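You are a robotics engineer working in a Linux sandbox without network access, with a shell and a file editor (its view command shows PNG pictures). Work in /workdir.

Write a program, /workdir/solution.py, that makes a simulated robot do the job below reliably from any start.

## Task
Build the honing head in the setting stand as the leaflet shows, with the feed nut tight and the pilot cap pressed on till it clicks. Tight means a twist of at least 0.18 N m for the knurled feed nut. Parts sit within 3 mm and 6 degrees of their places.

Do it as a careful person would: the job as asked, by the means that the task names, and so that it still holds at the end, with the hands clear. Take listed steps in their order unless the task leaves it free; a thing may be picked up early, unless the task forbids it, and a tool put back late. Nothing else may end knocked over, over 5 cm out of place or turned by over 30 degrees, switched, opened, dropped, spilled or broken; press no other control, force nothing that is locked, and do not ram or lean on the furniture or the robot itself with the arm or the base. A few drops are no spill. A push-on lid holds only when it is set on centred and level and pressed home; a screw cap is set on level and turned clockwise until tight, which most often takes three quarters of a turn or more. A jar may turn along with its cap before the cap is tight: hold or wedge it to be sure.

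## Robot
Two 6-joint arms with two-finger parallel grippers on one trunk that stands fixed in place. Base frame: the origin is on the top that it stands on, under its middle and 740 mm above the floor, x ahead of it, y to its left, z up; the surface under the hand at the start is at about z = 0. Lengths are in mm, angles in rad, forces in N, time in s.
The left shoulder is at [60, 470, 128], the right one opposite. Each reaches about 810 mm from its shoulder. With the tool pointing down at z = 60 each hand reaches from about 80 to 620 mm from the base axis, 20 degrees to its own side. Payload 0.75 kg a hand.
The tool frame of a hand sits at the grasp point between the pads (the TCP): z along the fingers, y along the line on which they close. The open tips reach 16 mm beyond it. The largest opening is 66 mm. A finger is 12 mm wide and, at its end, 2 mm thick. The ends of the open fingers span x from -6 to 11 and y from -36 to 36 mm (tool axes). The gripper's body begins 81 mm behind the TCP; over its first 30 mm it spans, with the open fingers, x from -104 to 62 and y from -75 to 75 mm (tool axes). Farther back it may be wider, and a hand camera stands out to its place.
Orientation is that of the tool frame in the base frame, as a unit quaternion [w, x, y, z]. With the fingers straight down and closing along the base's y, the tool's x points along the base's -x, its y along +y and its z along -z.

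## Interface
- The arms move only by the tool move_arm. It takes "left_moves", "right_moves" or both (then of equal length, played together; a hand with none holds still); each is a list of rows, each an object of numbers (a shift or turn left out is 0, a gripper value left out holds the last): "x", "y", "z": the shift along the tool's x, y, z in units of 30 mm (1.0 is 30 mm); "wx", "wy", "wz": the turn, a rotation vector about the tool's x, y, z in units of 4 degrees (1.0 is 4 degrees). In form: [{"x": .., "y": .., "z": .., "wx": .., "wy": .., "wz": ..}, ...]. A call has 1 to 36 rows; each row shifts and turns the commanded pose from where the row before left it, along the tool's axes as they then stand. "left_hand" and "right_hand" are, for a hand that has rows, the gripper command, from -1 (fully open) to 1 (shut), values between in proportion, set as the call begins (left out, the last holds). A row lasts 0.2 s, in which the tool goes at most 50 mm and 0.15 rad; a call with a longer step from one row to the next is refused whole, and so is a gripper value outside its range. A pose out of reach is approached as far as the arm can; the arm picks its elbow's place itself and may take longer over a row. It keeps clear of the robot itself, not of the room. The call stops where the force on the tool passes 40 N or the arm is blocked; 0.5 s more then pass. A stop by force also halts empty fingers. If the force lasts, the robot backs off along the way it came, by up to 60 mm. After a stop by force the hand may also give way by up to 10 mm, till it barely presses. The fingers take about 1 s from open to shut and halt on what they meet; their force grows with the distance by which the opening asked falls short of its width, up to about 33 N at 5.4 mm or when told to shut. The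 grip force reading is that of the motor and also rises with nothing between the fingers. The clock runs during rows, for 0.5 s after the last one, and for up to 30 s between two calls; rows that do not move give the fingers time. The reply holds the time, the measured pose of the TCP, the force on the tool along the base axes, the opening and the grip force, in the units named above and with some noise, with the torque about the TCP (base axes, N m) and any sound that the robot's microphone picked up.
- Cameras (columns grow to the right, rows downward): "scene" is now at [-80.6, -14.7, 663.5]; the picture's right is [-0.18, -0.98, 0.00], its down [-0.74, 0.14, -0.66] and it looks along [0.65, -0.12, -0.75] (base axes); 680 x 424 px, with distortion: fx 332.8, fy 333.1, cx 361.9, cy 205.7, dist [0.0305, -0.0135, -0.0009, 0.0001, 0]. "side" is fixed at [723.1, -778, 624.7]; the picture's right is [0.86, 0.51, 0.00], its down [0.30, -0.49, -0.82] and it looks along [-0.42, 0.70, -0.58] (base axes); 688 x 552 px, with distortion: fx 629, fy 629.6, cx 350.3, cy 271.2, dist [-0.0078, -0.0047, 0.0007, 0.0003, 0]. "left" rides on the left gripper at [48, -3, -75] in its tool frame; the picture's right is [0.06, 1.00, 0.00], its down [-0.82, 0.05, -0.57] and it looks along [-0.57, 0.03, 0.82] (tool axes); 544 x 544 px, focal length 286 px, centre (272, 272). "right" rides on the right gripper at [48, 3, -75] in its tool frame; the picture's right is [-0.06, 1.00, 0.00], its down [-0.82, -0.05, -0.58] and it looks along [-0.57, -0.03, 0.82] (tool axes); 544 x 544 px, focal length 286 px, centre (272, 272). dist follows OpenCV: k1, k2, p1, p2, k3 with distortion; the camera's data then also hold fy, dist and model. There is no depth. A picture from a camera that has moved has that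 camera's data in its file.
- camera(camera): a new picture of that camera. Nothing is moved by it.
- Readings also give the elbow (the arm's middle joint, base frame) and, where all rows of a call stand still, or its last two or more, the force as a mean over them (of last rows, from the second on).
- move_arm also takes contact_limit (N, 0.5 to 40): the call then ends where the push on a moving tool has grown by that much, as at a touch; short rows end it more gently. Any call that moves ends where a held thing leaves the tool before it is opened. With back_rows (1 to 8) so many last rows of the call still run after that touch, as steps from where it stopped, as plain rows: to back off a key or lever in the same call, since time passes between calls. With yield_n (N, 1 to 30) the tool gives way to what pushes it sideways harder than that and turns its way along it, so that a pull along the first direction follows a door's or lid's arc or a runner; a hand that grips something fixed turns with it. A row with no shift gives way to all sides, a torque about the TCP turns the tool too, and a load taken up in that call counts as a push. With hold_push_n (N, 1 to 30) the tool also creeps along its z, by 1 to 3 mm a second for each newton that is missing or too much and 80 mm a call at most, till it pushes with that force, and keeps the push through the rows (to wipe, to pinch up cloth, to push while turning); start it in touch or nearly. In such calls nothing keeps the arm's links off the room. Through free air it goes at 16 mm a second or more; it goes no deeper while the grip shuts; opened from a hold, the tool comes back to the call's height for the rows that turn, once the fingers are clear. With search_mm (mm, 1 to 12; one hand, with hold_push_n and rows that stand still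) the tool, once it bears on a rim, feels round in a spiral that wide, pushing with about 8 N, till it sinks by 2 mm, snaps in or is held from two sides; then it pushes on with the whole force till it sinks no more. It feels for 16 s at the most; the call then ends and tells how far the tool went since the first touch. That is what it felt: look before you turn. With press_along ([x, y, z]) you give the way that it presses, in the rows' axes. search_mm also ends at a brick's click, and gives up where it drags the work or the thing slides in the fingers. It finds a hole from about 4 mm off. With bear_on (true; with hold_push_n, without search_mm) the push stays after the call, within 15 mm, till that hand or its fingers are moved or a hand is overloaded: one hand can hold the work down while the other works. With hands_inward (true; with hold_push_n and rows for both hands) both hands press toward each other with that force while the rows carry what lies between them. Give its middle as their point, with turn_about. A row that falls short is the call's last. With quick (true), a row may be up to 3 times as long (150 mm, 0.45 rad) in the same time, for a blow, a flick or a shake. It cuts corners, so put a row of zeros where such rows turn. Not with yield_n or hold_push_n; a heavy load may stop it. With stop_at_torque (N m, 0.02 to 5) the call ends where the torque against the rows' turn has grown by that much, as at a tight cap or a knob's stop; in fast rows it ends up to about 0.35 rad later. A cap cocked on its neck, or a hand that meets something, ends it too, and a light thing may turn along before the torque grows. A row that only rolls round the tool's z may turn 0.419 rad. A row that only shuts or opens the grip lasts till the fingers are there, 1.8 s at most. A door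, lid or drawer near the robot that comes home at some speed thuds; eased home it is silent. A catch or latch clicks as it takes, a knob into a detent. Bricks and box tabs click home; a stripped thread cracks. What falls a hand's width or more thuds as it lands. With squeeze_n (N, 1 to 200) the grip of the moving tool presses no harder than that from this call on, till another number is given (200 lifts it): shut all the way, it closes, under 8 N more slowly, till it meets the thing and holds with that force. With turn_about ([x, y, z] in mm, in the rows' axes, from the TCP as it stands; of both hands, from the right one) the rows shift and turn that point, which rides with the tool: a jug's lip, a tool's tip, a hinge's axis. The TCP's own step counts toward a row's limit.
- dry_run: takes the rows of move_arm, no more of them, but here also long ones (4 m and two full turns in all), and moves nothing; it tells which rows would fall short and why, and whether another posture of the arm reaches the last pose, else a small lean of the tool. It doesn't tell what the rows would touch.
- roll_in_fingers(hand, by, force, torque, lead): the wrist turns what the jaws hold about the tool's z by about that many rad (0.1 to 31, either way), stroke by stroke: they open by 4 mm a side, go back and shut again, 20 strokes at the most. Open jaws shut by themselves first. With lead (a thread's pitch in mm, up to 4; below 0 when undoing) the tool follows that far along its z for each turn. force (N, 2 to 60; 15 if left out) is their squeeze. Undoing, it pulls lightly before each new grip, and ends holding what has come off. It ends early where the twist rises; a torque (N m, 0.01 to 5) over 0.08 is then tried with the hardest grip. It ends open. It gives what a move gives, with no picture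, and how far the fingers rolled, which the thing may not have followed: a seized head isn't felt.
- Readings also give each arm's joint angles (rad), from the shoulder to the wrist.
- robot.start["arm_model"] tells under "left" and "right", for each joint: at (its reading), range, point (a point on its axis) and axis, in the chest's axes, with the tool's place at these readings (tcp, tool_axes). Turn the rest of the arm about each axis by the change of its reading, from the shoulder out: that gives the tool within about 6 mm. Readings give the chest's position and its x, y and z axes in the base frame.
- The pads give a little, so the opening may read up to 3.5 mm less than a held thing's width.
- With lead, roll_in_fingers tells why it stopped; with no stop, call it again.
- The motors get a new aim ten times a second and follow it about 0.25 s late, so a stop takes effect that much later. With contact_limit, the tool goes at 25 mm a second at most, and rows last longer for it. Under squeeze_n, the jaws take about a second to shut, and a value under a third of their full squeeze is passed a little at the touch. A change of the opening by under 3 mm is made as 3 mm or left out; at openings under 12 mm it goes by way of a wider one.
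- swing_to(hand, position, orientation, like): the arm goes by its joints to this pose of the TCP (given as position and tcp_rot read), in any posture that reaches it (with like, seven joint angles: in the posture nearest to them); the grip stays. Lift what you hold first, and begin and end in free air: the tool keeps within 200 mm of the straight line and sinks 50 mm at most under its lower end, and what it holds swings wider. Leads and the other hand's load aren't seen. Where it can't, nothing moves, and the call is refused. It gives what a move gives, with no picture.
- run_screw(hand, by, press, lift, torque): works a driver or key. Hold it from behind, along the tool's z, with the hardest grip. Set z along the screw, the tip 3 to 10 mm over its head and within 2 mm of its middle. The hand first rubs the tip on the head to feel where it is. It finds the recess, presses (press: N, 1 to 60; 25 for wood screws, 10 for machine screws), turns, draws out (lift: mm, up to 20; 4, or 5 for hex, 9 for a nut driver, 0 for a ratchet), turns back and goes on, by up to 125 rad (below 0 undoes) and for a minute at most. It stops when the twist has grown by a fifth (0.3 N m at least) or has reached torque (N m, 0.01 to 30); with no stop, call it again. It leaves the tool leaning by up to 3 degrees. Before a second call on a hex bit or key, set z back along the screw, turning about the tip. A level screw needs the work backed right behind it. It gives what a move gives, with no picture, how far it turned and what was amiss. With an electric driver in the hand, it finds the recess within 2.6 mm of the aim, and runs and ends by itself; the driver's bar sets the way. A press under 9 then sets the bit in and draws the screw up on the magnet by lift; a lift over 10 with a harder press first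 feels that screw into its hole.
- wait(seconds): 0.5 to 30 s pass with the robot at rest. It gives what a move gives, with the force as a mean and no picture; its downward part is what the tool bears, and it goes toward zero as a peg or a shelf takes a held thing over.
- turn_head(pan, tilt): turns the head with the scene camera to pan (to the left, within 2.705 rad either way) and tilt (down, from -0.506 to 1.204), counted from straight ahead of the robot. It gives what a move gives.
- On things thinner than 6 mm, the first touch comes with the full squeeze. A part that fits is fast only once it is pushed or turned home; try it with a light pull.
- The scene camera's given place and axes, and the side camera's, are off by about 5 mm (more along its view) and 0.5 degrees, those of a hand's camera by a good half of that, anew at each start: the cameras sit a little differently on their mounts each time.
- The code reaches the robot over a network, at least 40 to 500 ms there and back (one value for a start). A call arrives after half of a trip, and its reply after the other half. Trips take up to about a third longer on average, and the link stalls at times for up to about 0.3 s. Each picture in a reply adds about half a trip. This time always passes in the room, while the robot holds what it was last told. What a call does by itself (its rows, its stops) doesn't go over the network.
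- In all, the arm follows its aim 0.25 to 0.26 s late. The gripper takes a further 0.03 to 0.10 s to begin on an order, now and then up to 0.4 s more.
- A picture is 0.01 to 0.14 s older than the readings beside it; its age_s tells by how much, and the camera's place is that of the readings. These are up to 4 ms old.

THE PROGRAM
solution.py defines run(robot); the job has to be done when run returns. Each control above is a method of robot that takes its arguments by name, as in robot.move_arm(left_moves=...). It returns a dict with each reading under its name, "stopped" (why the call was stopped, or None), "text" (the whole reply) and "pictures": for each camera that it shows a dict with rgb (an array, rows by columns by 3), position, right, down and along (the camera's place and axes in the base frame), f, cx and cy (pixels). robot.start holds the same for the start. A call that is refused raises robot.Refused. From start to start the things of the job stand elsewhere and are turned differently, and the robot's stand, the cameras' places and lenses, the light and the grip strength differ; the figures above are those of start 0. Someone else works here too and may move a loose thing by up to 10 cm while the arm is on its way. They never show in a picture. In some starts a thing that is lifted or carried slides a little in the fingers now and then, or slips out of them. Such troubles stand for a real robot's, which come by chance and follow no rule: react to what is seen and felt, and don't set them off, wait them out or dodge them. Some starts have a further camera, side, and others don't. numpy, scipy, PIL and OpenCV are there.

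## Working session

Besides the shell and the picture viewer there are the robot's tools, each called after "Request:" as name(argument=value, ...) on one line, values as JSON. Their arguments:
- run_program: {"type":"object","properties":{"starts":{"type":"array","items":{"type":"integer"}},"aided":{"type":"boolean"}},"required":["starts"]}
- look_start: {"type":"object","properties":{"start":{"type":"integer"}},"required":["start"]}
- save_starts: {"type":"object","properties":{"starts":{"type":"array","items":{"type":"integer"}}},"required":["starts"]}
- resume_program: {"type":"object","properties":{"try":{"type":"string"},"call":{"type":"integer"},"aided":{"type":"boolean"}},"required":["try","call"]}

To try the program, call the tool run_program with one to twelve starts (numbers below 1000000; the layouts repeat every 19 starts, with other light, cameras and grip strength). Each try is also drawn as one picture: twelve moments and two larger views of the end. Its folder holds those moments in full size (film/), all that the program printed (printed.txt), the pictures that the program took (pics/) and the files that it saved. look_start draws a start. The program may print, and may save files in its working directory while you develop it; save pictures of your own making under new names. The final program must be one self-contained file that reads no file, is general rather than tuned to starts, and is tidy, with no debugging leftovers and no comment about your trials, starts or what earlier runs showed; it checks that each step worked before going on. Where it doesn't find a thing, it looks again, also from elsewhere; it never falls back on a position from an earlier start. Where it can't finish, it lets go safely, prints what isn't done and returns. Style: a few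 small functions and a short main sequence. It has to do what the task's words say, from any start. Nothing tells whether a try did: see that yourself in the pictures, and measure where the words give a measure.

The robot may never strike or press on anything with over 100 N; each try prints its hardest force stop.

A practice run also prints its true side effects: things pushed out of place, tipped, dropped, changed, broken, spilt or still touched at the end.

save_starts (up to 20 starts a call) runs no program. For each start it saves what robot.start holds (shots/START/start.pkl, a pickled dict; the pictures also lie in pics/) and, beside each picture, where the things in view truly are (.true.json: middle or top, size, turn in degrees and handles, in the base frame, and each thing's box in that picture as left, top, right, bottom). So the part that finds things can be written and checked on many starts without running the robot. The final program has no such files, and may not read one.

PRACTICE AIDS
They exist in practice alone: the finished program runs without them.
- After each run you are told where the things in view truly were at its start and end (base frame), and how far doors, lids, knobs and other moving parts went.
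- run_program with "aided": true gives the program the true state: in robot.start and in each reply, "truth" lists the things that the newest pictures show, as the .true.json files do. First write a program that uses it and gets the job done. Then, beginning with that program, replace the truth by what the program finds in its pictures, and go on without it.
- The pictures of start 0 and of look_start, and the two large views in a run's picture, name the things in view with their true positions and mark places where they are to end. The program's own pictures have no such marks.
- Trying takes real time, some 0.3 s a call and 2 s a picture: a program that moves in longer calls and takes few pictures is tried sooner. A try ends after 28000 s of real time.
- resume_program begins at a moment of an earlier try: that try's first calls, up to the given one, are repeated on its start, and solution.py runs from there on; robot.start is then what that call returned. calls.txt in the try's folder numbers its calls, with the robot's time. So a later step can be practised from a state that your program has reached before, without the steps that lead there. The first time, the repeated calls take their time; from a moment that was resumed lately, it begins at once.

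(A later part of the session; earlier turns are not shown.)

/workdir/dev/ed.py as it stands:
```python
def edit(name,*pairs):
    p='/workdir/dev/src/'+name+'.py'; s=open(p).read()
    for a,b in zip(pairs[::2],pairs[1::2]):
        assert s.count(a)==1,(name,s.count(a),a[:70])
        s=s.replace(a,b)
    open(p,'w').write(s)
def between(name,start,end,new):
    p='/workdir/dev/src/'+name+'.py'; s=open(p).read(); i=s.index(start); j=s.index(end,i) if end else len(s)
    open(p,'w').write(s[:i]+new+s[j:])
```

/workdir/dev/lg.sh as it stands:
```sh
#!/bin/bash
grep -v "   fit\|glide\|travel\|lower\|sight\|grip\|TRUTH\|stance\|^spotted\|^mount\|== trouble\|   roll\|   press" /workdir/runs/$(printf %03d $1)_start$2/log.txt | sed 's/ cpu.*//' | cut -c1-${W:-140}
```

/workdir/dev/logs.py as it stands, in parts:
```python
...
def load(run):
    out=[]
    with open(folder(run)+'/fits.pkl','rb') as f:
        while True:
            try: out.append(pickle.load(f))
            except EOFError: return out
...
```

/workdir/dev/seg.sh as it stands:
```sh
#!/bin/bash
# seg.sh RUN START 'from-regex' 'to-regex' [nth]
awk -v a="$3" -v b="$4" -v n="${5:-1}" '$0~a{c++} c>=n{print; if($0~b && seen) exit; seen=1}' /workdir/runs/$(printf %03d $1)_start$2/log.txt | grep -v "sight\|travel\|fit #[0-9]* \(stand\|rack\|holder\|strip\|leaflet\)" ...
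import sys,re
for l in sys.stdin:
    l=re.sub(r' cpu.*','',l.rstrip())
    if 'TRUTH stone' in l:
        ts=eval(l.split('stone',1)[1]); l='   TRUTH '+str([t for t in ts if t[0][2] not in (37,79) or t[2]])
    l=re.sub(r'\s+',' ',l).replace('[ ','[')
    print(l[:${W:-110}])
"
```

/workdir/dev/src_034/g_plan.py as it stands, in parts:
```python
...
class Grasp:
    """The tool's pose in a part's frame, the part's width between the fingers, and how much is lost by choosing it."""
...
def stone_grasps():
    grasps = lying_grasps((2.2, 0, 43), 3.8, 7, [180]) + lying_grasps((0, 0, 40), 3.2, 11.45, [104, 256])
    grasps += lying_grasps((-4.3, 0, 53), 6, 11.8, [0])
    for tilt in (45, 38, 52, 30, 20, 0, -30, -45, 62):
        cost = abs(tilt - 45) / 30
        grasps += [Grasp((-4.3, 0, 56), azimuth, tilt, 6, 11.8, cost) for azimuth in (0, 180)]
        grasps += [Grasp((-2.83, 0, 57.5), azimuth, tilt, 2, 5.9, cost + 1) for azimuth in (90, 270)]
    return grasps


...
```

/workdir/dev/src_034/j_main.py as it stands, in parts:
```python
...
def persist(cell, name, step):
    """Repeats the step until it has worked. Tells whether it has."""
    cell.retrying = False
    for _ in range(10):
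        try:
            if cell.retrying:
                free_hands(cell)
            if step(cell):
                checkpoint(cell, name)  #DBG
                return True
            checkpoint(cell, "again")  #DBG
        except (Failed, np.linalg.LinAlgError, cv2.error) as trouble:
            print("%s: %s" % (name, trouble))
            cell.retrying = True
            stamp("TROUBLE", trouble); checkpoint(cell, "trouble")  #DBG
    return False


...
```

Request:
run_program(starts=[162,160,163,164,165,166,167,168,170,171,178,156], aided=true)

```text
start 162: the program ran to its end; ended at 885 s after 511 calls; force stops 0; side effects: none; picture: runs/035_start162/film.png
truly, at the start (base frame, mm): head body middle [362.0, 154.0, 78.0], turned -11.0 degrees; honing stone middle [290.0, 215.0, 37.0], turned 180.0 degrees; honing stone middle [290.0, 165.0, 37.0], turned 180.0 degrees; honing stone middle [290.0, 115.0, 37.0], turned 180.0 degrees; honing stone middle [290.0, 65.0, 37.0], turned 180.0 degrees; expander cone middle [384.0, -285.0, 31.0], turned -96.0 degrees; retaining cup middle [124.0, -44.0, 8.0], turned -30.0 degrees; feed spring middle [413.0, -192.0, 9.0], turned -51.0 degrees; thrust washer middle [403.0, -368.0, 9.0], turned -95.0 degrees; knurled feed nut middle [491.0, -415.0, 7.0], turned 175.0 degrees; pilot cap middle [195.0, -304.0, 9.0], turned -159.0 degrees; leaflet middle [648.0, 8.0, 133.0], turned -90.0 degrees
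truly, at the end (base frame, mm): head body middle [320.0, -100.0, 94.0], turned -92.0 degrees; honing stone middle [320.0, -117.0, 79.0], turned -92.0 degrees; honing stone middle [320.0, -83.0, 79.0], turned 88.0 degrees; honing stone middle [302.0, -99.0, 79.0], turned 178.0 degrees; honing stone middle [338.0, -101.0, 79.0], turned -2.0 degrees; expander cone middle [320.0, -100.0, 95.0], turned -65.0 degrees; retaining cup middle [319.0, -100.0, 108.0], turned -61.0 degrees; feed spring middle [321.0, -100.0, 129.0], turned -34.0 degrees; thrust washer middle [321.0, -100.0, 141.0], turned -83.0 degrees; knurled feed nut middle [320.0, -100.0, 151.0], turned -178.0 degrees; pilot cap middle [320.0, -100.0, 172.0], turned -156.0 degrees
done

start 160: the program ran to its end; ended at 744 s after 511 calls; force stops 0; side effects: none; picture: runs/035_start160/film.png
truly, at the start (base frame, mm): head body middle [131.0, 72.0, 78.0], turned 38.0 degrees; honing stone middle [190.0, 265.0, 37.0], turned 180.0 degrees; honing stone middle [190.0, 215.0, 37.0], turned 180.0 degrees; honing stone middle [190.0, 165.0, 37.0], turned 180.0 degrees; honing stone middle [190.0, 115.0, 37.0], turned 180.0 degrees; expander cone middle [292.0, -113.0, 25.0], turned -63.0 degrees; retaining cup middle [89.0, -117.0, 8.0], turned 64.0 degrees; feed spring middle [77.0, -188.0, 9.0], turned 51.0 degrees; thrust washer middle [300.0, -350.0, 21.0], turned -90.0 degrees; knurled feed nut middle [-11.0, -86.0, 7.0], turned 140.0 degrees; pilot cap middle [381.0, -221.0, 9.0], turned 58.0 degrees; leaflet middle [537.0, 2.0, 133.0], turned -97.0 degrees
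truly, at the end (base frame, mm): head body middle [220.0, -50.0, 94.0], turned 87.0 degrees; honing stone middle [221.0, -33.0, 79.0], turned 87.0 degrees; honing stone middle [219.0, -67.0, 79.0], turned -93.0 degrees; honing stone middle [238.0, -51.0, 79.0], turned -3.0 degrees; honing stone middle [202.0, -49.0, 79.0], turned 177.0 degrees; expander cone middle [220.0, -50.0, 95.0], turned -37.0 degrees; retaining cup middle [220.0, -50.0, 108.0], turned 17.0 degrees; feed spring middle [220.0, -51.0, 129.0], turned 32.0 degrees; thrust washer middle [220.0, -51.0, 141.0], turned -61.0 degrees; knurled feed nut middle [220.0, -50.0, 151.0], turned -107.0 degrees; pilot cap middle [220.0, -50.0, 172.0], turned 87.0 degrees
done

start 163: the program ran to its end; ended at 922 s after 594 calls; force stops 0; side effects: none; picture: runs/035_start163/film.png
truly, at the start (base frame, mm): head body middle [76.0, -140.0, 78.0], turned 53.0 degrees; honing stone middle [190.0, 215.0, 37.0], turned -180.0 degrees; honing stone middle [190.0, 165.0, 37.0], turned -180.0 degrees; honing stone middle [190.0, 115.0, 37.0], turned -180.0 degrees; honing stone middle [190.0, 65.0, 37.0], turned -180.0 degrees; expander cone middle [188.0, -328.0, 25.0], turned 113.0 degrees; retaining cup middle [339.0, -28.0, 8.0], turned 131.0 degrees; feed spring middle [196.0, -170.0, 9.0], turned 79.0 degrees; thrust washer middle [300.0, -400.0, 21.0], turned -90.0 degrees; knurled feed nut middle [212.0, -255.0, 7.0], turned -83.0 degrees; pilot cap middle [150.0, -152.0, 9.0], turned -171.0 degrees; leaflet middle [531.0, -213.0, 133.0], turned -88.0 degrees
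truly, at the end (base frame, mm): head body middle [220.0, -100.0, 94.0], turned 87.0 degrees; honing stone middle [219.0, -118.0, 79.0], turned -93.0 degrees; honing stone middle [202.0, -99.0, 79.0], turned 177.0 degrees; honing stone middle [221.0, -82.0, 79.0], turned 87.0 degrees; honing stone middle [238.0, -101.0, 79.0], turned -3.0 degrees; expander cone middle [220.0, -100.0, 95.0], turned 142.0 degrees; retaining cup middle [220.0, -101.0, 108.0], turned 129.0 degrees; feed spring middle [220.0, -100.0, 129.0], turned 57.0 degrees; thrust washer middle [220.0, -100.0, 141.0], turned -46.0 degrees; knurled feed nut middle [220.0, -100.0, 151.0], turned -56.0 degrees; pilot cap middle [220.0, -100.0, 172.0], turned 90.0 degrees; leaflet middle [531.0, -213.0, 133.0], turned -88.0 degrees
setting in the stone: the fingers did not close on it
setting in the stone: the fingers did not close on it
setting in the nut: it is not where it was seen
done

start 164: the program ran to its end; ended at 777 s after 505 calls; force stops 0; side effects: none; picture: runs/035_start164/film.png
truly, at the start (base frame, mm): head body middle [58.0, 144.0, 78.0], turned 57.0 degrees; honing stone middle [240.0, 215.0, 37.0], turned 180.0 degrees; honing stone middle [240.0, 165.0, 37.0], turned 180.0 degrees; honing stone middle [240.0, 115.0, 37.0], turned 180.0 degrees; honing stone middle [240.0, 65.0, 37.0], turned 180.0 degrees; expander cone middle [432.0, -122.0, 25.0], turned 4.0 degrees; retaining cup middle [66.0, -274.0, 8.0], turned 7.0 degrees; feed spring middle [324.0, -206.0, 9.0], turned -47.0 degrees; thrust washer middle [348.0, -345.0, 17.0], turned -85.0 degrees; knurled feed nut middle [429.0, -251.0, 7.0], turned -113.0 degrees; pilot cap middle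 [233.0, -255.0, 9.0], turned 16.0 degrees; leaflet middle [612.0, -5.0, 133.0], turned -89.0 degrees
truly, at the end (base frame, mm): head body middle [270.0, -100.0, 94.0], turned 87.0 degrees; honing stone middle [269.0, -117.0, 79.0], turned -93.0 degrees; honing stone middle [271.0, -83.0, 79.0], turned 87.0 degrees; honing stone middle [252.0, -99.0, 79.0], turned 177.0 degrees; honing stone middle [288.0, -101.0, 79.0], turned -3.0 degrees; expander cone middle [270.0, -100.0, 95.0], turned 17.0 degrees; retaining cup middle [270.0, -100.0, 108.0], turned -41.0 degrees; feed spring middle [270.0, -100.0, 129.0], turned -35.0 degrees; thrust washer middle [270.0, -100.0, 141.0], turned 68.0 degrees; knurled feed nut middle [270.0, -100.0, 151.0], turned -104.0 degrees; pilot cap middle [270.0, -100.0, 172.0], turned 32.0 degrees
done

start 165: the program ran to its end; ended at 1005 s after 565 calls; force stops 0; side effects: none; picture: runs/035_start165/film.png
truly, at the start (base frame, mm): head body middle [90.0, 32.0, 78.0], turned 50.0 degrees; honing stone middle [240.0, 215.0, 37.0], turned -180.0 degrees; honing stone middle [240.0, 165.0, 37.0], turned -180.0 degrees; honing stone middle [240.0, 115.0, 37.0], turned -180.0 degrees; honing stone middle [240.0, 65.0, 37.0], turned -180.0 degrees; expander cone middle [321.0, -28.0, 25.0], turned -20.0 degrees; retaining cup middle [389.0, -103.0, 8.0], turned 30.0 degrees; feed spring middle [201.0, -43.0, 9.0], turned -160.0 degrees; thrust washer middle [351.0, -352.0, 15.0], turned -97.0 degrees; knurled feed nut middle [365.0, -177.0, 7.0], turned -178.0 degrees; pilot cap middle [259.0, -183.0, 9.0], turned 85.0 degrees; leaflet middle [597.0, -127.0, 133.0], turned -85.0 degrees
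truly, at the end (base frame, mm): head body middle [270.0, -100.0, 94.0], turned 87.0 degrees; honing stone middle [269.0, -117.0, 79.0], turned -93.0 degrees; honing stone middle [271.0, -82.0, 79.0], turned 87.0 degrees; honing stone middle [253.0, -99.0, 79.0], turned 177.0 degrees; honing stone middle [288.0, -101.0, 79.0], turned -3.0 degrees; expander cone middle [270.0, -100.0, 95.0], turned -23.0 degrees; retaining cup middle [269.0, -100.0, 108.0], turned 45.0 degrees; feed spring middle [270.0, -101.0, 129.0], turned 109.0 degrees; thrust washer middle [270.0, -100.0, 141.0], turned 45.0 degrees; knurled feed nut middle [270.0, -100.0, 151.0], turned 163.0 degrees; pilot cap middle [270.0, -100.0, 172.0], turned -152.0 degrees
setting in the spring: it is not where it was seen
done

start 166: the program ran to its end; ended at 984 s after 595 calls; force stops 0; side effects: none; picture: runs/035_start166/film.png
truly, at the start (base frame, mm): head body middle [463.0, 124.0, 21.0], turned -93.0 degrees; honing stone middle [190.0, 265.0, 37.0], turned 180.0 degrees; honing stone middle [190.0, 215.0, 37.0], turned 180.0 degrees; honing stone middle [190.0, 165.0, 37.0], turned 180.0 degrees; honing stone middle [190.0, 115.0, 37.0], turned 180.0 degrees; expander cone middle [232.0, -229.0, 25.0], turned -3.0 degrees; retaining cup middle [300.0, -61.0, 8.0], turned -128.0 degrees; feed spring middle [209.0, -306.0, 9.0], turned -88.0 degrees; thrust washer middle [304.0, -255.0, 9.0], turned -85.0 degrees; knurled feed nut middle [368.0, -159.0, 7.0], turned -86.0 degrees; pilot cap middle [103.0, -309.0, 9.0], turned -147.0 degrees; leaflet middle [547.0, -130.0, 133.0], turned -88.0 degrees
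truly, at the end (base frame, mm): head body middle [220.0, -50.0, 94.0], turned 177.0 degrees; honing stone middle [238.0, -51.0, 79.0], turned -3.0 degrees; honing stone middle [219.0, -68.0, 79.0], turned -92.0 degrees; honing stone middle [221.0, -33.0, 79.0], turned 87.0 degrees; honing stone middle [202.0, -49.0, 79.0], turned 178.0 degrees; expander cone middle [220.0, -50.0, 95.0], turned -4.0 degrees; retaining cup middle [219.0, -51.0, 108.0], turned -114.0 degrees; feed spring middle [220.0, -51.0, 129.0], turned -75.0 degrees; thrust washer middle [220.0, -50.0, 141.0], turned -105.0 degrees; knurled feed nut middle [220.0, -50.0, 151.0], turned -107.0 degrees; pilot cap middle [220.0, -50.0, 172.0], turned -130.0 degrees
done

start 167: the program ran to its end; ended at 820 s after 579 calls; force stops 0; side effects: none; picture: runs/035_start167/film.png
truly, at the start (base frame, mm): head body middle [245.0, -125.0, 78.0], turned 54.0 degrees; honing stone middle [190.0, 265.0, 37.0], turned -180.0 degrees; honing stone middle [190.0, 215.0, 37.0], turned -180.0 degrees; honing stone middle [190.0, 165.0, 37.0], turned -180.0 degrees; honing stone middle [190.0, 115.0, 37.0], turned -180.0 degrees; expander cone middle [152.0, -78.0, 25.0], turned -40.0 degrees; retaining cup middle [525.0, -250.0, 8.0], turned 140.0 degrees; feed spring middle [178.0, -363.0, 9.0], turned 124.0 degrees; thrust washer middle [296.0, -328.0, 9.0], turned -89.0 degrees; knurled feed nut middle [427.0, -192.0, 7.0], turned -93.0 degrees; pilot cap middle [306.0, -149.0, 9.0], turned 71.0 degrees; leaflet middle [457.0, 78.0, 133.0], turned -83.0 degrees
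truly, at the end (base frame, mm): head body middle [220.0, -50.0, 94.0], turned 87.0 degrees; honing stone middle [219.0, -68.0, 79.0], turned -93.0 degrees; honing stone middle [238.0, -51.0, 79.0], turned -3.0 degrees; honing stone middle [202.0, -49.0, 79.0], turned 178.0 degrees; honing stone middle [221.0, -32.0, 79.0], turned 87.0 degrees; expander cone middle [220.0, -50.0, 95.0], turned -135.0 degrees; retaining cup middle [220.0, -51.0, 108.0], turned 154.0 degrees; feed spring middle [220.0, -50.0, 129.0], turned 17.0 degrees; thrust washer middle [220.0, -49.0, 141.0], turned -75.0 degrees; knurled feed nut middle [220.0, -50.0, 151.0], turned -70.0 degrees; pilot cap middle [220.0, -50.0, 172.0], turned 83.0 degrees
done

start 168: the program ran to its end; ended at 744 s after 517 calls; force stops 0; side effects: none; picture: runs/035_start168/film.png
truly, at the start (base frame, mm): head body middle [433.0, 20.0, 78.0], turned 67.0 degrees; honing stone middle [240.0, 265.0, 37.0], turned -180.0 degrees; honing stone middle [240.0, 215.0, 37.0], turned -180.0 degrees; honing stone middle [240.0, 165.0, 37.0], turned -180.0 degrees; honing stone middle [240.0, 115.0, 37.0], turned -180.0 degrees; expander cone middle [268.0, -346.0, 25.0], turned 142.0 degrees; retaining cup middle [243.0, -151.0, 8.0], turned 123.0 degrees; feed spring middle [178.0, -56.0, 9.0], turned 172.0 degrees; thrust washer middle [353.0, -334.0, 16.0], turned -94.0 degrees; knurled feed nut middle [207.0, -242.0, 7.0], turned 16.0 degrees; pilot cap middle [398.0, -227.0, 9.0], turned -76.0 degrees; leaflet middle [595.0, -31.0, 133.0], turned -93.0 degrees
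truly, at the end (base frame, mm): head body middle [270.0, -50.0, 94.0], turned -3.0 degrees; honing stone middle [288.0, -51.0, 79.0], turned -3.0 degrees; honing stone middle [269.0, -67.0, 79.0], turned -93.0 degrees; honing stone middle [252.0, -49.0, 79.0], turned 177.0 degrees; honing stone middle [271.0, -32.0, 79.0], turned 86.0 degrees; expander cone middle [270.0, -50.0, 95.0], turned 168.0 degrees; retaining cup middle [270.0, -51.0, 108.0], turned 132.0 degrees; feed spring middle [270.0, -51.0, 129.0], turned 78.0 degrees; thrust washer middle [271.0, -50.0, 141.0], turned -118.0 degrees; knurled feed nut middle [270.0, -50.0, 151.0], turned 7.0 degrees; pilot cap middle [270.0, -50.0, 172.0], turned -48.0 degrees
done

start 170: the program ran to its end; ended at 816 s after 532 calls; force stops 0; side effects: none; picture: runs/035_start170/film.png
truly, at the start (base frame, mm): head body middle [285.0, -12.0, 78.0], turned -89.0 degrees; honing stone middle [190.0, 265.0, 37.0], turned -180.0 degrees; honing stone middle [190.0, 215.0, 37.0], turned -180.0 degrees; honing stone middle [190.0, 165.0, 37.0], turned -180.0 degrees; honing stone middle [190.0, 115.0, 37.0], turned -180.0 degrees; expander cone middle [260.0, 46.0, 25.0], turned -66.0 degrees; retaining cup middle [66.0, -165.0, 8.0], turned -43.0 degrees; feed spring middle [325.0, -137.0, 9.0], turned 24.0 degrees; thrust washer middle [300.0, -350.0, 21.0], turned -90.0 degrees; knurled feed nut middle [348.0, -52.0, 7.0], turned 9.0 degrees; pilot cap middle [220.0, -285.0, 9.0], turned -96.0 degrees; leaflet middle [540.0, -47.0, 133.0], turned -92.0 degrees
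truly, at the end (base frame, mm): head body middle [220.0, -50.0, 94.0], turned -93.0 degrees; honing stone middle [220.0, -68.0, 79.0], turned -92.0 degrees; honing stone middle [238.0, -51.0, 79.0], turned -2.0 degrees; honing stone middle [221.0, -32.0, 79.0], turned 88.0 degrees; honing stone middle [202.0, -49.0, 79.0], turned 178.0 degrees; expander cone middle [220.0, -50.0, 95.0], turned -69.0 degrees; retaining cup middle [220.0, -50.0, 108.0], turned -88.0 degrees; feed spring middle [220.0, -51.0, 129.0], turned 38.0 degrees; thrust washer middle [220.0, -50.0, 141.0], turned -48.0 degrees; knurled feed nut middle [220.0, -50.0, 151.0], turned 8.0 degrees; pilot cap middle [220.0, -50.0, 172.0], turned -68.0 degrees
done

start 171: the program ran to its end; ended at 919 s after 528 calls; force stops 0; side effects: none; picture: runs/035_start171/film.png
truly, at the start (base frame, mm): head body middle [505.0, 241.0, 78.0], turned 127.0 degrees; honing stone middle [340.0, 215.0, 37.0], turned -180.0 degrees; honing stone middle [340.0, 165.0, 37.0], turned -180.0 degrees; honing stone middle [340.0, 115.0, 37.0], turned -180.0 degrees; honing stone middle [340.0, 65.0, 37.0], turned -180.0 degrees; expander cone middle [523.0, -49.0, 25.0], turned -18.0 degrees; retaining cup middle [201.0, -192.0, 8.0], turned 164.0 degrees; feed spring middle [207.0, -298.0, 9.0], turned 45.0 degrees; thrust washer middle [450.0, -400.0, 21.0], turned -90.0 degrees; knurled feed nut middle [275.0, -502.0, 7.0], turned 81.0 degrees; pilot cap middle [533.0, -90.0, 9.0], turned 147.0 degrees; leaflet middle [688.0, -165.0, 133.0], turned -96.0 degrees
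truly, at the end (base frame, mm): head body middle [370.0, -100.0, 94.0], turned 87.0 degrees; honing stone middle [370.0, -117.0, 79.0], turned -93.0 degrees; honing stone middle [388.0, -101.0, 79.0], turned -3.0 degrees; honing stone middle [371.0, -82.0, 79.0], turned 88.0 degrees; honing stone middle [352.0, -99.0, 79.0], turned 177.0 degrees; expander cone middle [370.0, -100.0, 95.0], turned -18.0 degrees; retaining cup middle [371.0, -100.0, 108.0], turned 116.0 degrees; feed spring middle [369.0, -100.0, 129.0], turned 44.0 degrees; thrust washer middle [369.0, -100.0, 141.0], turned -46.0 degrees; knurled feed nut middle [370.0, -100.0, 151.0], turned 109.0 degrees; pilot cap middle [370.0, -100.0, 173.0], turned 162.0 degrees
setting in the cup: it is not where it was seen
done

start 178: the program ran to its end; ended at 925 s after 671 calls; force stops 0; side effects: none; picture: runs/035_start178/film.png
truly, at the start (base frame, mm): head body middle [242.0, 136.0, 78.0], turned -26.0 degrees; honing stone middle [340.0, 215.0, 37.0], turned -180.0 degrees; honing stone middle [340.0, 165.0, 37.0], turned -180.0 degrees; honing stone middle [340.0, 115.0, 37.0], turned -180.0 degrees; honing stone middle [340.0, 65.0, 37.0], turned -180.0 degrees; expander cone middle [304.0, -224.0, 25.0], turned 0.0 degrees; retaining cup middle [168.0, -127.0, 8.0], turned 48.0 degrees; feed spring middle [383.0, -8.0, 9.0], turned -107.0 degrees; thrust washer middle [450.0, -400.0, 21.0], turned -90.0 degrees; knurled feed nut middle [165.0, -362.0, 7.0], turned 88.0 degrees; pilot cap middle [486.0, -132.0, 9.0], turned -171.0 degrees; leaflet middle [678.0, 21.0, 133.0], turned -92.0 degrees
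truly, at the end (base frame, mm): head body middle [370.0, -100.0, 94.0], turned -3.0 degrees; honing stone middle [388.0, -101.0, 79.0], turned -3.0 degrees; honing stone middle [371.0, -82.0, 79.0], turned 87.0 degrees; honing stone middle [353.0, -99.0, 79.0], turned 177.0 degrees; expander cone middle [370.0, -100.0, 95.0], turned -4.0 degrees; retaining cup middle [370.0, -100.0, 108.0], turned 48.0 degrees; feed spring middle [370.0, -100.0, 129.0], turned -139.0 degrees; thrust washer middle [370.0, -100.0, 141.0], turned -62.0 degrees; knurled feed nut middle [370.0, -100.0, 151.0], turned -180.0 degrees; pilot cap middle [370.0, -100.0, 172.0], turned -157.0 degrees
setting in the cup: stopped in row 3 (right hand): the held thing left the tool; the commanded pose is now the measured one
setting in the spring: it is not where it was seen
setting in the nut: stopped in row 3 (right hand): the held thing left the tool; the commanded pose is now the measured one
done

start 156: the program ran to its end; ended at 815 s after 602 calls; force stops 0; side effects: none; picture: runs/035_start156/film.png
truly, at the start (base frame, mm): head body middle [96.0, -14.0, 78.0], turned -129.0 degrees; honing stone middle [190.0, 265.0, 37.0], turned 180.0 degrees; honing stone middle [190.0, 215.0, 37.0], turned 180.0 degrees; honing stone middle [190.0, 165.0, 37.0], turned 180.0 degrees; honing stone middle [190.0, 115.0, 37.0], turned 180.0 degrees; expander cone middle [49.0, -351.0, 25.0], turned -1.0 degrees; retaining cup middle [292.0, 27.0, 8.0], turned -114.0 degrees; feed spring middle [161.0, -79.0, 9.0], turned 65.0 degrees; thrust washer middle [300.0, -350.0, 21.0], turned -90.0 degrees; knurled feed nut middle [233.0, -373.0, 7.0], turned 135.0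 degrees; pilot cap middle [154.0, -150.0, 9.0], turned 46.0 degrees; leaflet middle [483.0, -57.0, 133.0], turned -87.0 degrees
truly, at the end (base frame, mm): head body middle [220.0, -50.0, 94.0], turned -93.0 degrees; honing stone middle [238.0, -50.0, 79.0], turned -3.0 degrees; honing stone middle [219.0, -67.0, 79.0], turned -93.0 degrees; honing stone middle [221.0, -33.0, 79.0], turned 87.0 degrees; honing stone middle [203.0, -49.0, 79.0], turned 177.0 degrees; expander cone middle [220.0, -50.0, 95.0], turned 56.0 degrees; retaining cup middle [220.0, -50.0, 108.0], turned -114.0 degrees; feed spring middle [220.0, -50.0, 129.0], turned -12.0 degrees; thrust washer middle [220.0, -50.0, 141.0], turned -50.0 degrees; knurled feed nut middle [220.0, -50.0, 151.0], turned 143.0 degrees; pilot cap middle [220.0, -50.0, 172.0], turned 31.0 degrees
done
```

```bash
cd /workdir/dev; W=170 ./lg.sh 35 163 | grep -v hindrance | head -60; echo; W=170 ./lg.sh 35 178 | grep -v hindrance | head -90
```

```text
== finding the things | call 25 t 41.80
measured cap 0.75 [ 151.93 -151.42    8.99] [-0. -0.  1.] None
measured spring 0.81 [ 198.04 -168.49    8.99] [-0. -0.  1.] None
measured body 0.82 [  76.76 -139.8    77.99] [-0. -0.  1.] None
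grasp body right 0.15 [ 0.  0. -1.] 42 to stand
   confirm 0.58 0.74
== body picked | call 42 t 72.80
measured body 0.82 [220.63 -99.9   93.67] [0. 0. 1.] stand
== setting in the body | call 57 t 91.60
measured stone 0.76 [189.3  114.08  37.31] [-0.01  0.    1.  ] rack
grasp stone left 1.57 [ 0.63  0.01 -0.78] 11.80 to body
   confirm 0.76 0.71
== stone picked | call 76 t 138.30
measured stone 0.79 [220.29 -83.28  79.29] [ 0.01 -0.    1.  ] stand
== setting in the stone | call 93 t 160.60
measured stone 0.81 [188.62 213.64  37.05] [-0.01  0.    1.  ] rack
grasp stone left 1.82 [-0.7  -0.   -0.72] 11.80 to body
   confirm 0.80 0.40
== stone picked | call 108 t 188.60
measured stone 0.75 [ 220.87 -118.52   79.22] [-0.  0.  1.] stand
== setting in the stone | call 128 t 217.20
measured stone 0.63 [189.69  63.63  37.24] [-0.01 -0.01  1.  ] rack
grasp stone right 2.99 [ 0.51 -0.   -0.86] 11.80 to body
   confirm 0.66 0.62
== stone picked | call 143 t 257.40
== BLOCKED | call 155 t 279.00
== BLOCKED | call 166 t 290.80
   SLIPPED [ 4.61 -0.36  2.12 -0.62 -6.03 -0.13] 0.60 0.63
== BLOCKED | call 182 t 306.60
measured stone 0.74 [ 237.52 -100.8    79.14] [-0.01  0.    1.  ] stand
== setting in the stone | call 200 t 325.40
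measured stone 0.76 [188.75 163.55  37.13] [-0.01 -0.    1.  ] rack
grasp stone left 9.52 [ 0.02 -0.88 -0.47] 5.90 to body
   confirm 0.62 0.49
== TROUBLE the fingers did not close on it | call 214 t 354.30
measured stone 0.67 [188.69 162.53  37.  ] [-0.03  0.    1.  ] rack
grasp stone left 10.36 [ 0.02 -0.88 -0.47] 5.90 to body
   confirm 0.42 0.56
== TROUBLE the fingers did not close on it | call 232 t 395.80
measured stone 0.75 [187.04 162.8   36.75] [-0.12 -0.01  0.99] rack
grasp stone left 10.98 [ 0.07 -0.88 -0.48] 5.90 to body
   confirm 0.65 0.54
== stone picked | call 249 t 427.20
measured stone 0.74 [ 202.74 -101.31   79.17] [-0.01  0.    1.  ] stand
== setting in the stone | call 271 t 452.10
measured nut 0.82 [ 211.57 -255.33    6.93] [0. 0. 1.] None
measured cone 0.79 [ 188.16 -328.46   25.  ] [0. 0. 1.] None
grasp cone right 1.83 [-0. -0. -1.] 16.80 to body
   confirm 0.65 0.60
== cone picked | call 288 t 487.70
measured cone 0.59 [ 220.16 -100.75   94.64] [0. 0. 1.] stand
== setting in the cone | call 314 t 517.90
measured cup 0.91 [338.76 -28.51   8.05] [-0.  0.  1.] None
grasp cup right 1.58 [ 0. -0. -1.] 45 to body
   confirm 0.63 0.95
== cup picked | call 333 t 556.80
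measured cup 0.92 [ 220.31 -100.99  107.75] [0. 0. 1.] stand
== setting in the cup | call 346 t 574.10
measured spring 0.76 [ 196.49 -170.09    8.97] [-0. -0.  1.] None
grasp spring right 4.25 [ 0.    0.42 -0.91] 16 to body

== finding the things | call 25 t 42.20
measured body 0.91 [244.18 132.64  77.98] [0. 0. 1.] None
grasp body right 1.29 [ 0.19  0.38 -0.91] 42 to stand
   confirm 0.70 0.56
== body picked | call 44 t 77.00
measured body 0.95 [ 369.69 -104.89   93.87] [0. 0. 1.] stand
== setting in the body | call 62 t 101.40
measured stone 0.87 [341.87 110.8   37.23] [-0.  0.  1.] rack
grasp stone left 1.55 [ 0.71 -0.01 -0.71] 11.80 to body
   confirm 0.77 0.69
== stone picked | call 79 t 144.30
measured stone 0.77 [369.7  -86.97  79.32] [-0. -0.  1.] stand
== setting in the stone | call 96 t 167.70
measured spring 0.80 [383.49 -12.75   8.98] [-0. -0.  1.] None
measured stone 0.90 [340.95  60.83  37.15] [-0. -0.  1.] rack
grasp stone right 2.36 [ 0.62 -0.01 -0.79] 11.80 to body
   confirm 0.82 0.66
== stone picked | call 115 t 200.90
measured stone 0.88 [ 351.73 -104.34   79.21] [ 0.01 -0.    1.  ] stand
== setting in the stone | call 132 t 222.30
measured stone 0.86 [342.26 210.82  37.02] [-0.01  0.01  1.  ] rack
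grasp stone left 3.78 [-0.7  -0.01 -0.71] 11.80 to body
   confirm 0.83 0.39
== stone picked | call 148 t 252.50
   SLIPPED [-0.93  0.16 -2.54  0.09  1.41 -0.03] 0.78 0.89
measured stone 0.78 [ 369.12 -122.38   79.15] [ 0. -0.  1.] stand
== setting in the stone | call 171 t 283.60
measured stone 0.90 [342.04 160.6   37.04] [-0.  0.  1.] rack
grasp stone left 1.02 [ 0.71  0.   -0.71] 11.80 to rack
   confirm 0.77 0.57
== stone picked | call 185 t 317.60
measured stone 0.89 [341.05 112.03  36.96] [0.   0.05 1.  ] rack
== again | call 205 t 343.20
grasp stone right 2.42 [ 0.01  0.58 -0.82] 11.80 to body
   confirm 0.82 0.40
== stone picked | call 217 t 363.40
   SLIPPED [-1.18 -0.28 -0.74 -0.08  1.94  0.15] 0.81 0.85
measured stone 0.75 [ 386.96 -105.09   79.08] [ 0. -0.  1.] stand
== setting in the stone | call 238 t 395.50
measured cone 0.97 [ 302.19 -227.02   25.02] [0. 0. 1.] None
grasp cone right 1.83 [-0. -0. -1.] 16.80 to body
   confirm 0.74 0.67
== cone picked | call 255 t 423.00
measured cone 0.75 [ 369.77 -104.52   94.55] [0. 0. 1.] stand
== setting in the cone | call 284 t 456.10
measured cup 1.01 [ 167.19 -129.47    8.13] [-0. -0.  1.] None
grasp cup right 1.50 [ 0.  0. -1.] 45 to body
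   confirm 0.80 0.84
   >> 300 move_arm stopped in row 3 (right hand): the held thing left the tool; the commanded pose is now the measured one
== TROUBLE stopped in row 3 (right hand): the held thing left the tool; the commanded pose is now the measured one | call 300 t 482.10
measured cup 0.97 [ 161.61 -130.09    8.08] [-0. -0.  1.] None
grasp cup right 1.31 [ 0.  0. -1.] 45 to body
   confirm 0.80 0.89
== cup picked | call 321 t 511.00
measured cup 1.03 [ 369.22 -104.54  107.62] [0. 0. 1.] stand
== setting in the cup | call 338 t 529.30
measured spring 0.84 [383.39 -13.19   8.98] [ 0. -0.  1.] None
grasp spring right 1.70 [-0.  0. -1.] 16 to body
   confirm 0.04 0.02
== TROUBLE it is not where it was seen | call 349 t 562.70
measured spring 0.83 [452.3    0.31   8.97] [-0.  0.  1.] None
grasp spring right 2.60 [ 0.05  0.2  -0.98] 16 to body
   confirm 0.58 0.70
== spring picked | call 373 t 603.70
measured spring 0.81 [ 369.23 -104.96  128.29] [0. 0. 1.] stand
== setting in the spring | call 392 t 624.80
measured washer 0.92 [ 446.53 -405.82   21.01] [-0.  0.  1.] None
grasp washer right 1.53 [ 0. -0. -1.] 24.60 to body
   confirm 0.66 0.79
== washer picked | call 409 t 648.90
measured washer 0.79 [ 369.96 -104.67  140.27] [0. 0. 1.] stand
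== setting in the washer | call 427 t 667.80
measured nut 0.90 [ 161.95 -363.23    6.92] [0. 0. 1.] None
grasp nut right 3.80 [-0.18 -0.18 -0.97] 32 to body
   confirm 0.82 0.53
   >> 476 move_arm stopped in row 3 (right hand): the held thing left the tool; the commanded pose is now the measured one
== TROUBLE stopped in row 3 (right hand): the held thing left the tool; the commanded pose is now the measured one | call 476 t 695.50
measured nut 0.90 [ 138.07 -332.27    6.92] [0. 0. 1.] None
grasp nut right 2.56 [ 0.05 -0.2  -0.98] 32 to body
   confirm 0.73 0.60
== nut picked | call 526 t 731.90
measured nut 0.86 [ 369.8  -104.65  156.89] [0. 0. 1.] stand
== setting in the nut | call 543 t 751.80
   >> 610 move_arm stopped in row 7 (right hand): the torque grew by the amount asked; the commanded pose is now the measured one
   >> 617 move_arm stopped in row 7 (right hand): the torque grew by the amount asked; the commanded pose is now the measured one
tight True 128.24
== tightening the nut | call 622 t 867.20
measured cap 0.90 [ 484.97 -137.9     9.  ] [-0. -0.  1.] None
grasp cap right 1.75 [ 0.  0. -1.] 18 to body
   confirm 0.62 0.42
```

View /workdir/runs/035_start178/film.png

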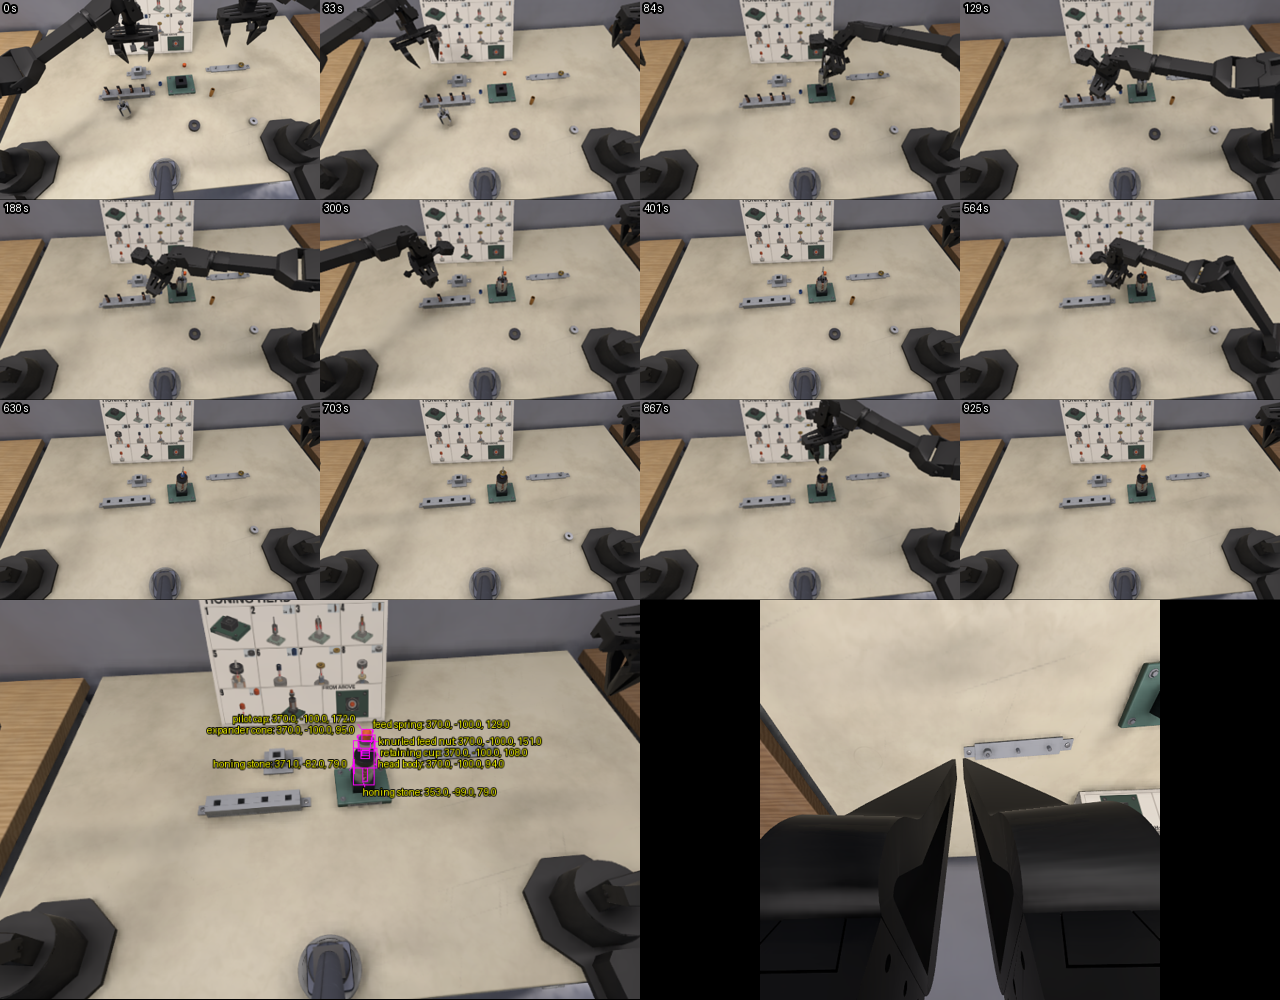

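```bash
cd /workdir/dev; grep "TRUTH stone" ../runs/035_start178/log.txt | tail -2 | cut -c1-260; python3 - <<'E'
import pickle
f=open('/workdir/runs/035_start178/fits.pkl','rb'); last=None
while True:
    try: x=pickle.load(f)
    except EOFError: break
    if x[0]=='true':
        s=[t['centre'] for t in x[2] if 'stone' in t['name']]
        if len(s)==4: last=(x[1],s)
print(last)
E
./seg.sh 35 163 'grasp stone left 9.52' 'stone picked' | grep -v "   fit\|sight\|stance\|hindrance" | cut -c1-200 | head -70
```

```text
   TRUTH stone [([370.0, -117.0, 79.0], -90.0, 0), ([388.0, -99.0, 138.0], 0.0, 1), ([369.0, -82.0, 79.0], 91.0, 0), ([352.0, -100.0, 79.0], 180.0, 0)]
   TRUTH stone [([370.0, -117.0, 79.0], -90.0, 0), ([388.0, -100.0, 79.0], 0.0, 0), ([369.0, -82.0, 79.0], 91.0, 0), ([352.0, -100.0, 79.0], 180.0, 0)]
(116, [[369.0, -118.0, 79.0], [388.0, -101.0, 79.0], [371.0, -82.0, 79.0], [353.0, -99.0, 79.0]])
grasp stone left 9.52 [0.02 -0.88 -0.47] 5.90 to body
 grip 19.90 20.00 0.10
 fit #52 stone 0.62 181 [0.24 0.39 -0.05] [0.06 -0.14 0.52]
 confirm 0.62 0.49
 TRUTH []
 glide [-1.5 1.31 -1.74] [-1.9, 3.7, 1.7]
 glide [-0.26 0.68 -0.63] [-3.1, 2.8, 1.5]
 glide [0.08 1.18 -0.41] [-1.4, 4.6, 2.9]
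 glide [0.47 0.91 -1.02] [-3.2, 2.8, 2.1]
 glide [0.58 0.7 -0.81] [-3.0, 2.3, 2.5]
 grip 0 10.50 22.20
== TROUBLE the fingers did not close on it | call 214 t 354.30
== trouble | call 214 t 354.30
 grip 20.50 20.50 0.00
 grip 27.00 27.00 0.00
 fit #53 stone 0.38 231 [1.77 0.61 0.06] [0.63 -1.77 -2.46]
 fit #54 stone 0.65 153 [0.31 -1.23 -0.01] [-0.72 -0.04 0.21]
 fit #53 stone 0.40 232 [1.94 -0.31 0.96] [0.16 -1.99 -1.15]
 fit #54 stone 0.64 168 [0.16 -0.45 -2.13] [-0.27 -0.1 0.43]
 fit #53 stone 0.41 318 [0.37 0.38 2.31] [1.16 -0.53 -1.11]
 fit #54 stone 0.43 228 [0.4 -0.75 -0.18] [-0.58 -0.01 0.16]
 fit #53 stone 0.42 246 [-0.7 -2.66 0.15] [-3.37 -0.08 -2.98]
 fit #54 stone 0.45 260 [-0.4 0.15 -0.05] [-0.04 0.17 1.03]
 fit #53 stone 0.40 302 [1.31 -1.87 3.03] [-2.05 -0.94 -0.2 ]
 fit #54 stone 0.36 268 [-1.29 0.28 -1.28] [-0. 0.62 0.73]
 fit #53 stone 0.44 330 [2.97 -1.65 -3.41] [-2.01 -0.56 -0.06]
 fit #54 stone 0.32 293 [-2.41 -0.03 -1.11] [-0.02 0.2 0.48]
 fit #53 stone 0.43 232 [-2.1 0.71 0.14] [-1.11 1.75 -0.32]
 fit #54 stone 0.68 261 [1.5 0.6 -0.49] [1.21 -0.09 0.16]
 fit #53 stone 0.46 275 [-2.39 1.78 0.82] [0.08 2.34 0.97]
 fit #54 stone 0.64 280 [2.13 -0.98 -4.69] [-0.39 -0.16 -0.11]
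 fit #53 stone 0.48 331 [-1.73 1.85 3.1 ] [0.61 2.41 0.83]
 fit #54 stone 0.51 360 [1.86 -0.95 -3.2 ] [-0.73 -0.15 -0.13]
 fit #53 stone 0.47 158 [-0.26 1.91 0.18] [1.62 2.6 0.6 ]
 fit #54 stone 0.41 262 [-0.85 -0.17 -0.08] [0.01 -0.1 -0.74]
 fit #53 stone 0.41 139 [0.41 1.49 1.23] [1.49 0.87 0.46]
 fit #54 stone 0.39 308 [-1.35 0.17 -0.04] [0. 1.33 -0.19]
 fit #53 stone 0.39 150 [-0.74 0.91 -1.68] [1.05 0.75 0.45]
 fit #54 stone 0.35 335 [-0.43 -0.85 -4.59] [-0.01 1.52 -0.24]
 fit #53 stone 0.33 186 [-7.23 1.33 0.08] [0. 0.11 -4.71]
 fit #54 stone 0.72 229 [-0.65 -3.23 0.55] [-0.09 0.06 3.83]
 fit #53 stone 0.33 188 [1.39 -1.47 0.07] [-0.02 -0.05 -7.52]
 fit #54 stone 0.50 134 [0.73 2.3 0. ] [0.11 -0.02 -0.8 ]
 fit #53 stone 0.37 302 [0.45 -0.71 0.1 ] [-0.01 -0.03 -0.7 ]
 fit #54 stone 0.46 213 [1.03 -1.72 0.21] [-0.06 -0.05 0.28]
 fit #53 stone 0.41 166 [-6.23 -0.44 0.07] [-0.01 0.1 1.81]
 fit #54 stone 0.53 105 [0.16 -4.91 0.38] [-0.18 0.01 0.42]
 fit #53 stone 0.49 215 [-0.15 1.33 2.44] [1.38 -0.04 -1.55]
 fit #54 stone 0.31 217 [-0.74 2.38 1.57] [-0.3 -0.35 0.17]
 fit #53 stone 0.46 217 [-0.31 -1.01 -2.37] [0.02 0.04 -1.91]
 fit #54 stone 0.27 253 [1.76 5.69 -1.57] [0.18 0.04 -1.09]
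 fit #53 stone 0.17 58 [-0.03 1.39 0.68] [2.08 0.01 0.34]
 fit #54 stone 0.00 0 [0. 0. 0.] [0. 0. 0.]
 fit #53 stone 0.00 0 [0. 0. 0.] [0. 0. 0.]
 fit #54 stone 0.00 0 [0. 0. 0.] [0. 0. 0.]
 fit #53 stone 0.56 176 [9.26 -4.47 3.57] [-8.7 -14.09 0.02]
 fit #54 stone 0.75 257 [0.53 4.76 6.68] [7.97 -2.92 -0.78]
 fit #53 stone 0.45 163 [-4.05 -1.31 1.44] [-2.6 19.32 0.79]
 fit #54 stone 0.69 150 [2.73 1.37 3.87] [2.19 -0.44 -0.66]
 fit #53 stone 0.27 312 [-5.28 -2.78 0.52] [-6.56 5.42 -2.74]
 fit #54 stone 0.21 86 [0.79 -4.12 -3.62] [0.32 -0.91 0.41]
 fit #53 stone 0.33 171 [-3.93 0.76 -0.56] [3.25 13.37 -1.73]
 fit #54 stone 0.30 179 [-2.47 -4.43 -2.55] [-3.37 -1.04 7.5 ]
measured stone 0.67 [188.69 162.53 37. ] [-0.03 0. 1. ] rack
 TRUTH [([188.0, 165.0, 37.0], -180.0, 7)]
grasp stone left 10.36 [0.02 -0.88 -0.47] 5.90 to body
 grip 19.90 20.50 0.00
 fit #55 stone 0.42 185 [0.88 -0.02 -0.16] [0.29 3.34 -0.64]
 confirm 0.42 0.56
 TRUTH [([188.0, 165.0, 37.0], -180.0, 7)]
```

```bash
cd /workdir/dev; cp -r src src_035; python3 - <<'E'
from ed import *
edit('g_plan','Grasp((-2.83, 0, 57.5), azimuth','Grasp((-2.83, 0, 57.5 + abs(tilt) / 60), azimuth')
edit('j_main','except (Failed, np.linalg.LinAlgError, cv2.error) as trouble:','except (Failed, cell.robot.Refused, np.linalg.LinAlgError, cv2.error) as trouble:')
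E
grep -n "57.5" src/g_plan.py; python3 build.py
```

```text
39:        grasps += [Grasp((-2.83, 0, 57.5 + abs(tilt) / 60), azimuth, tilt, 2, 5.9, cost + 1) for azimuth in (90, 270)]
2038 lines
```

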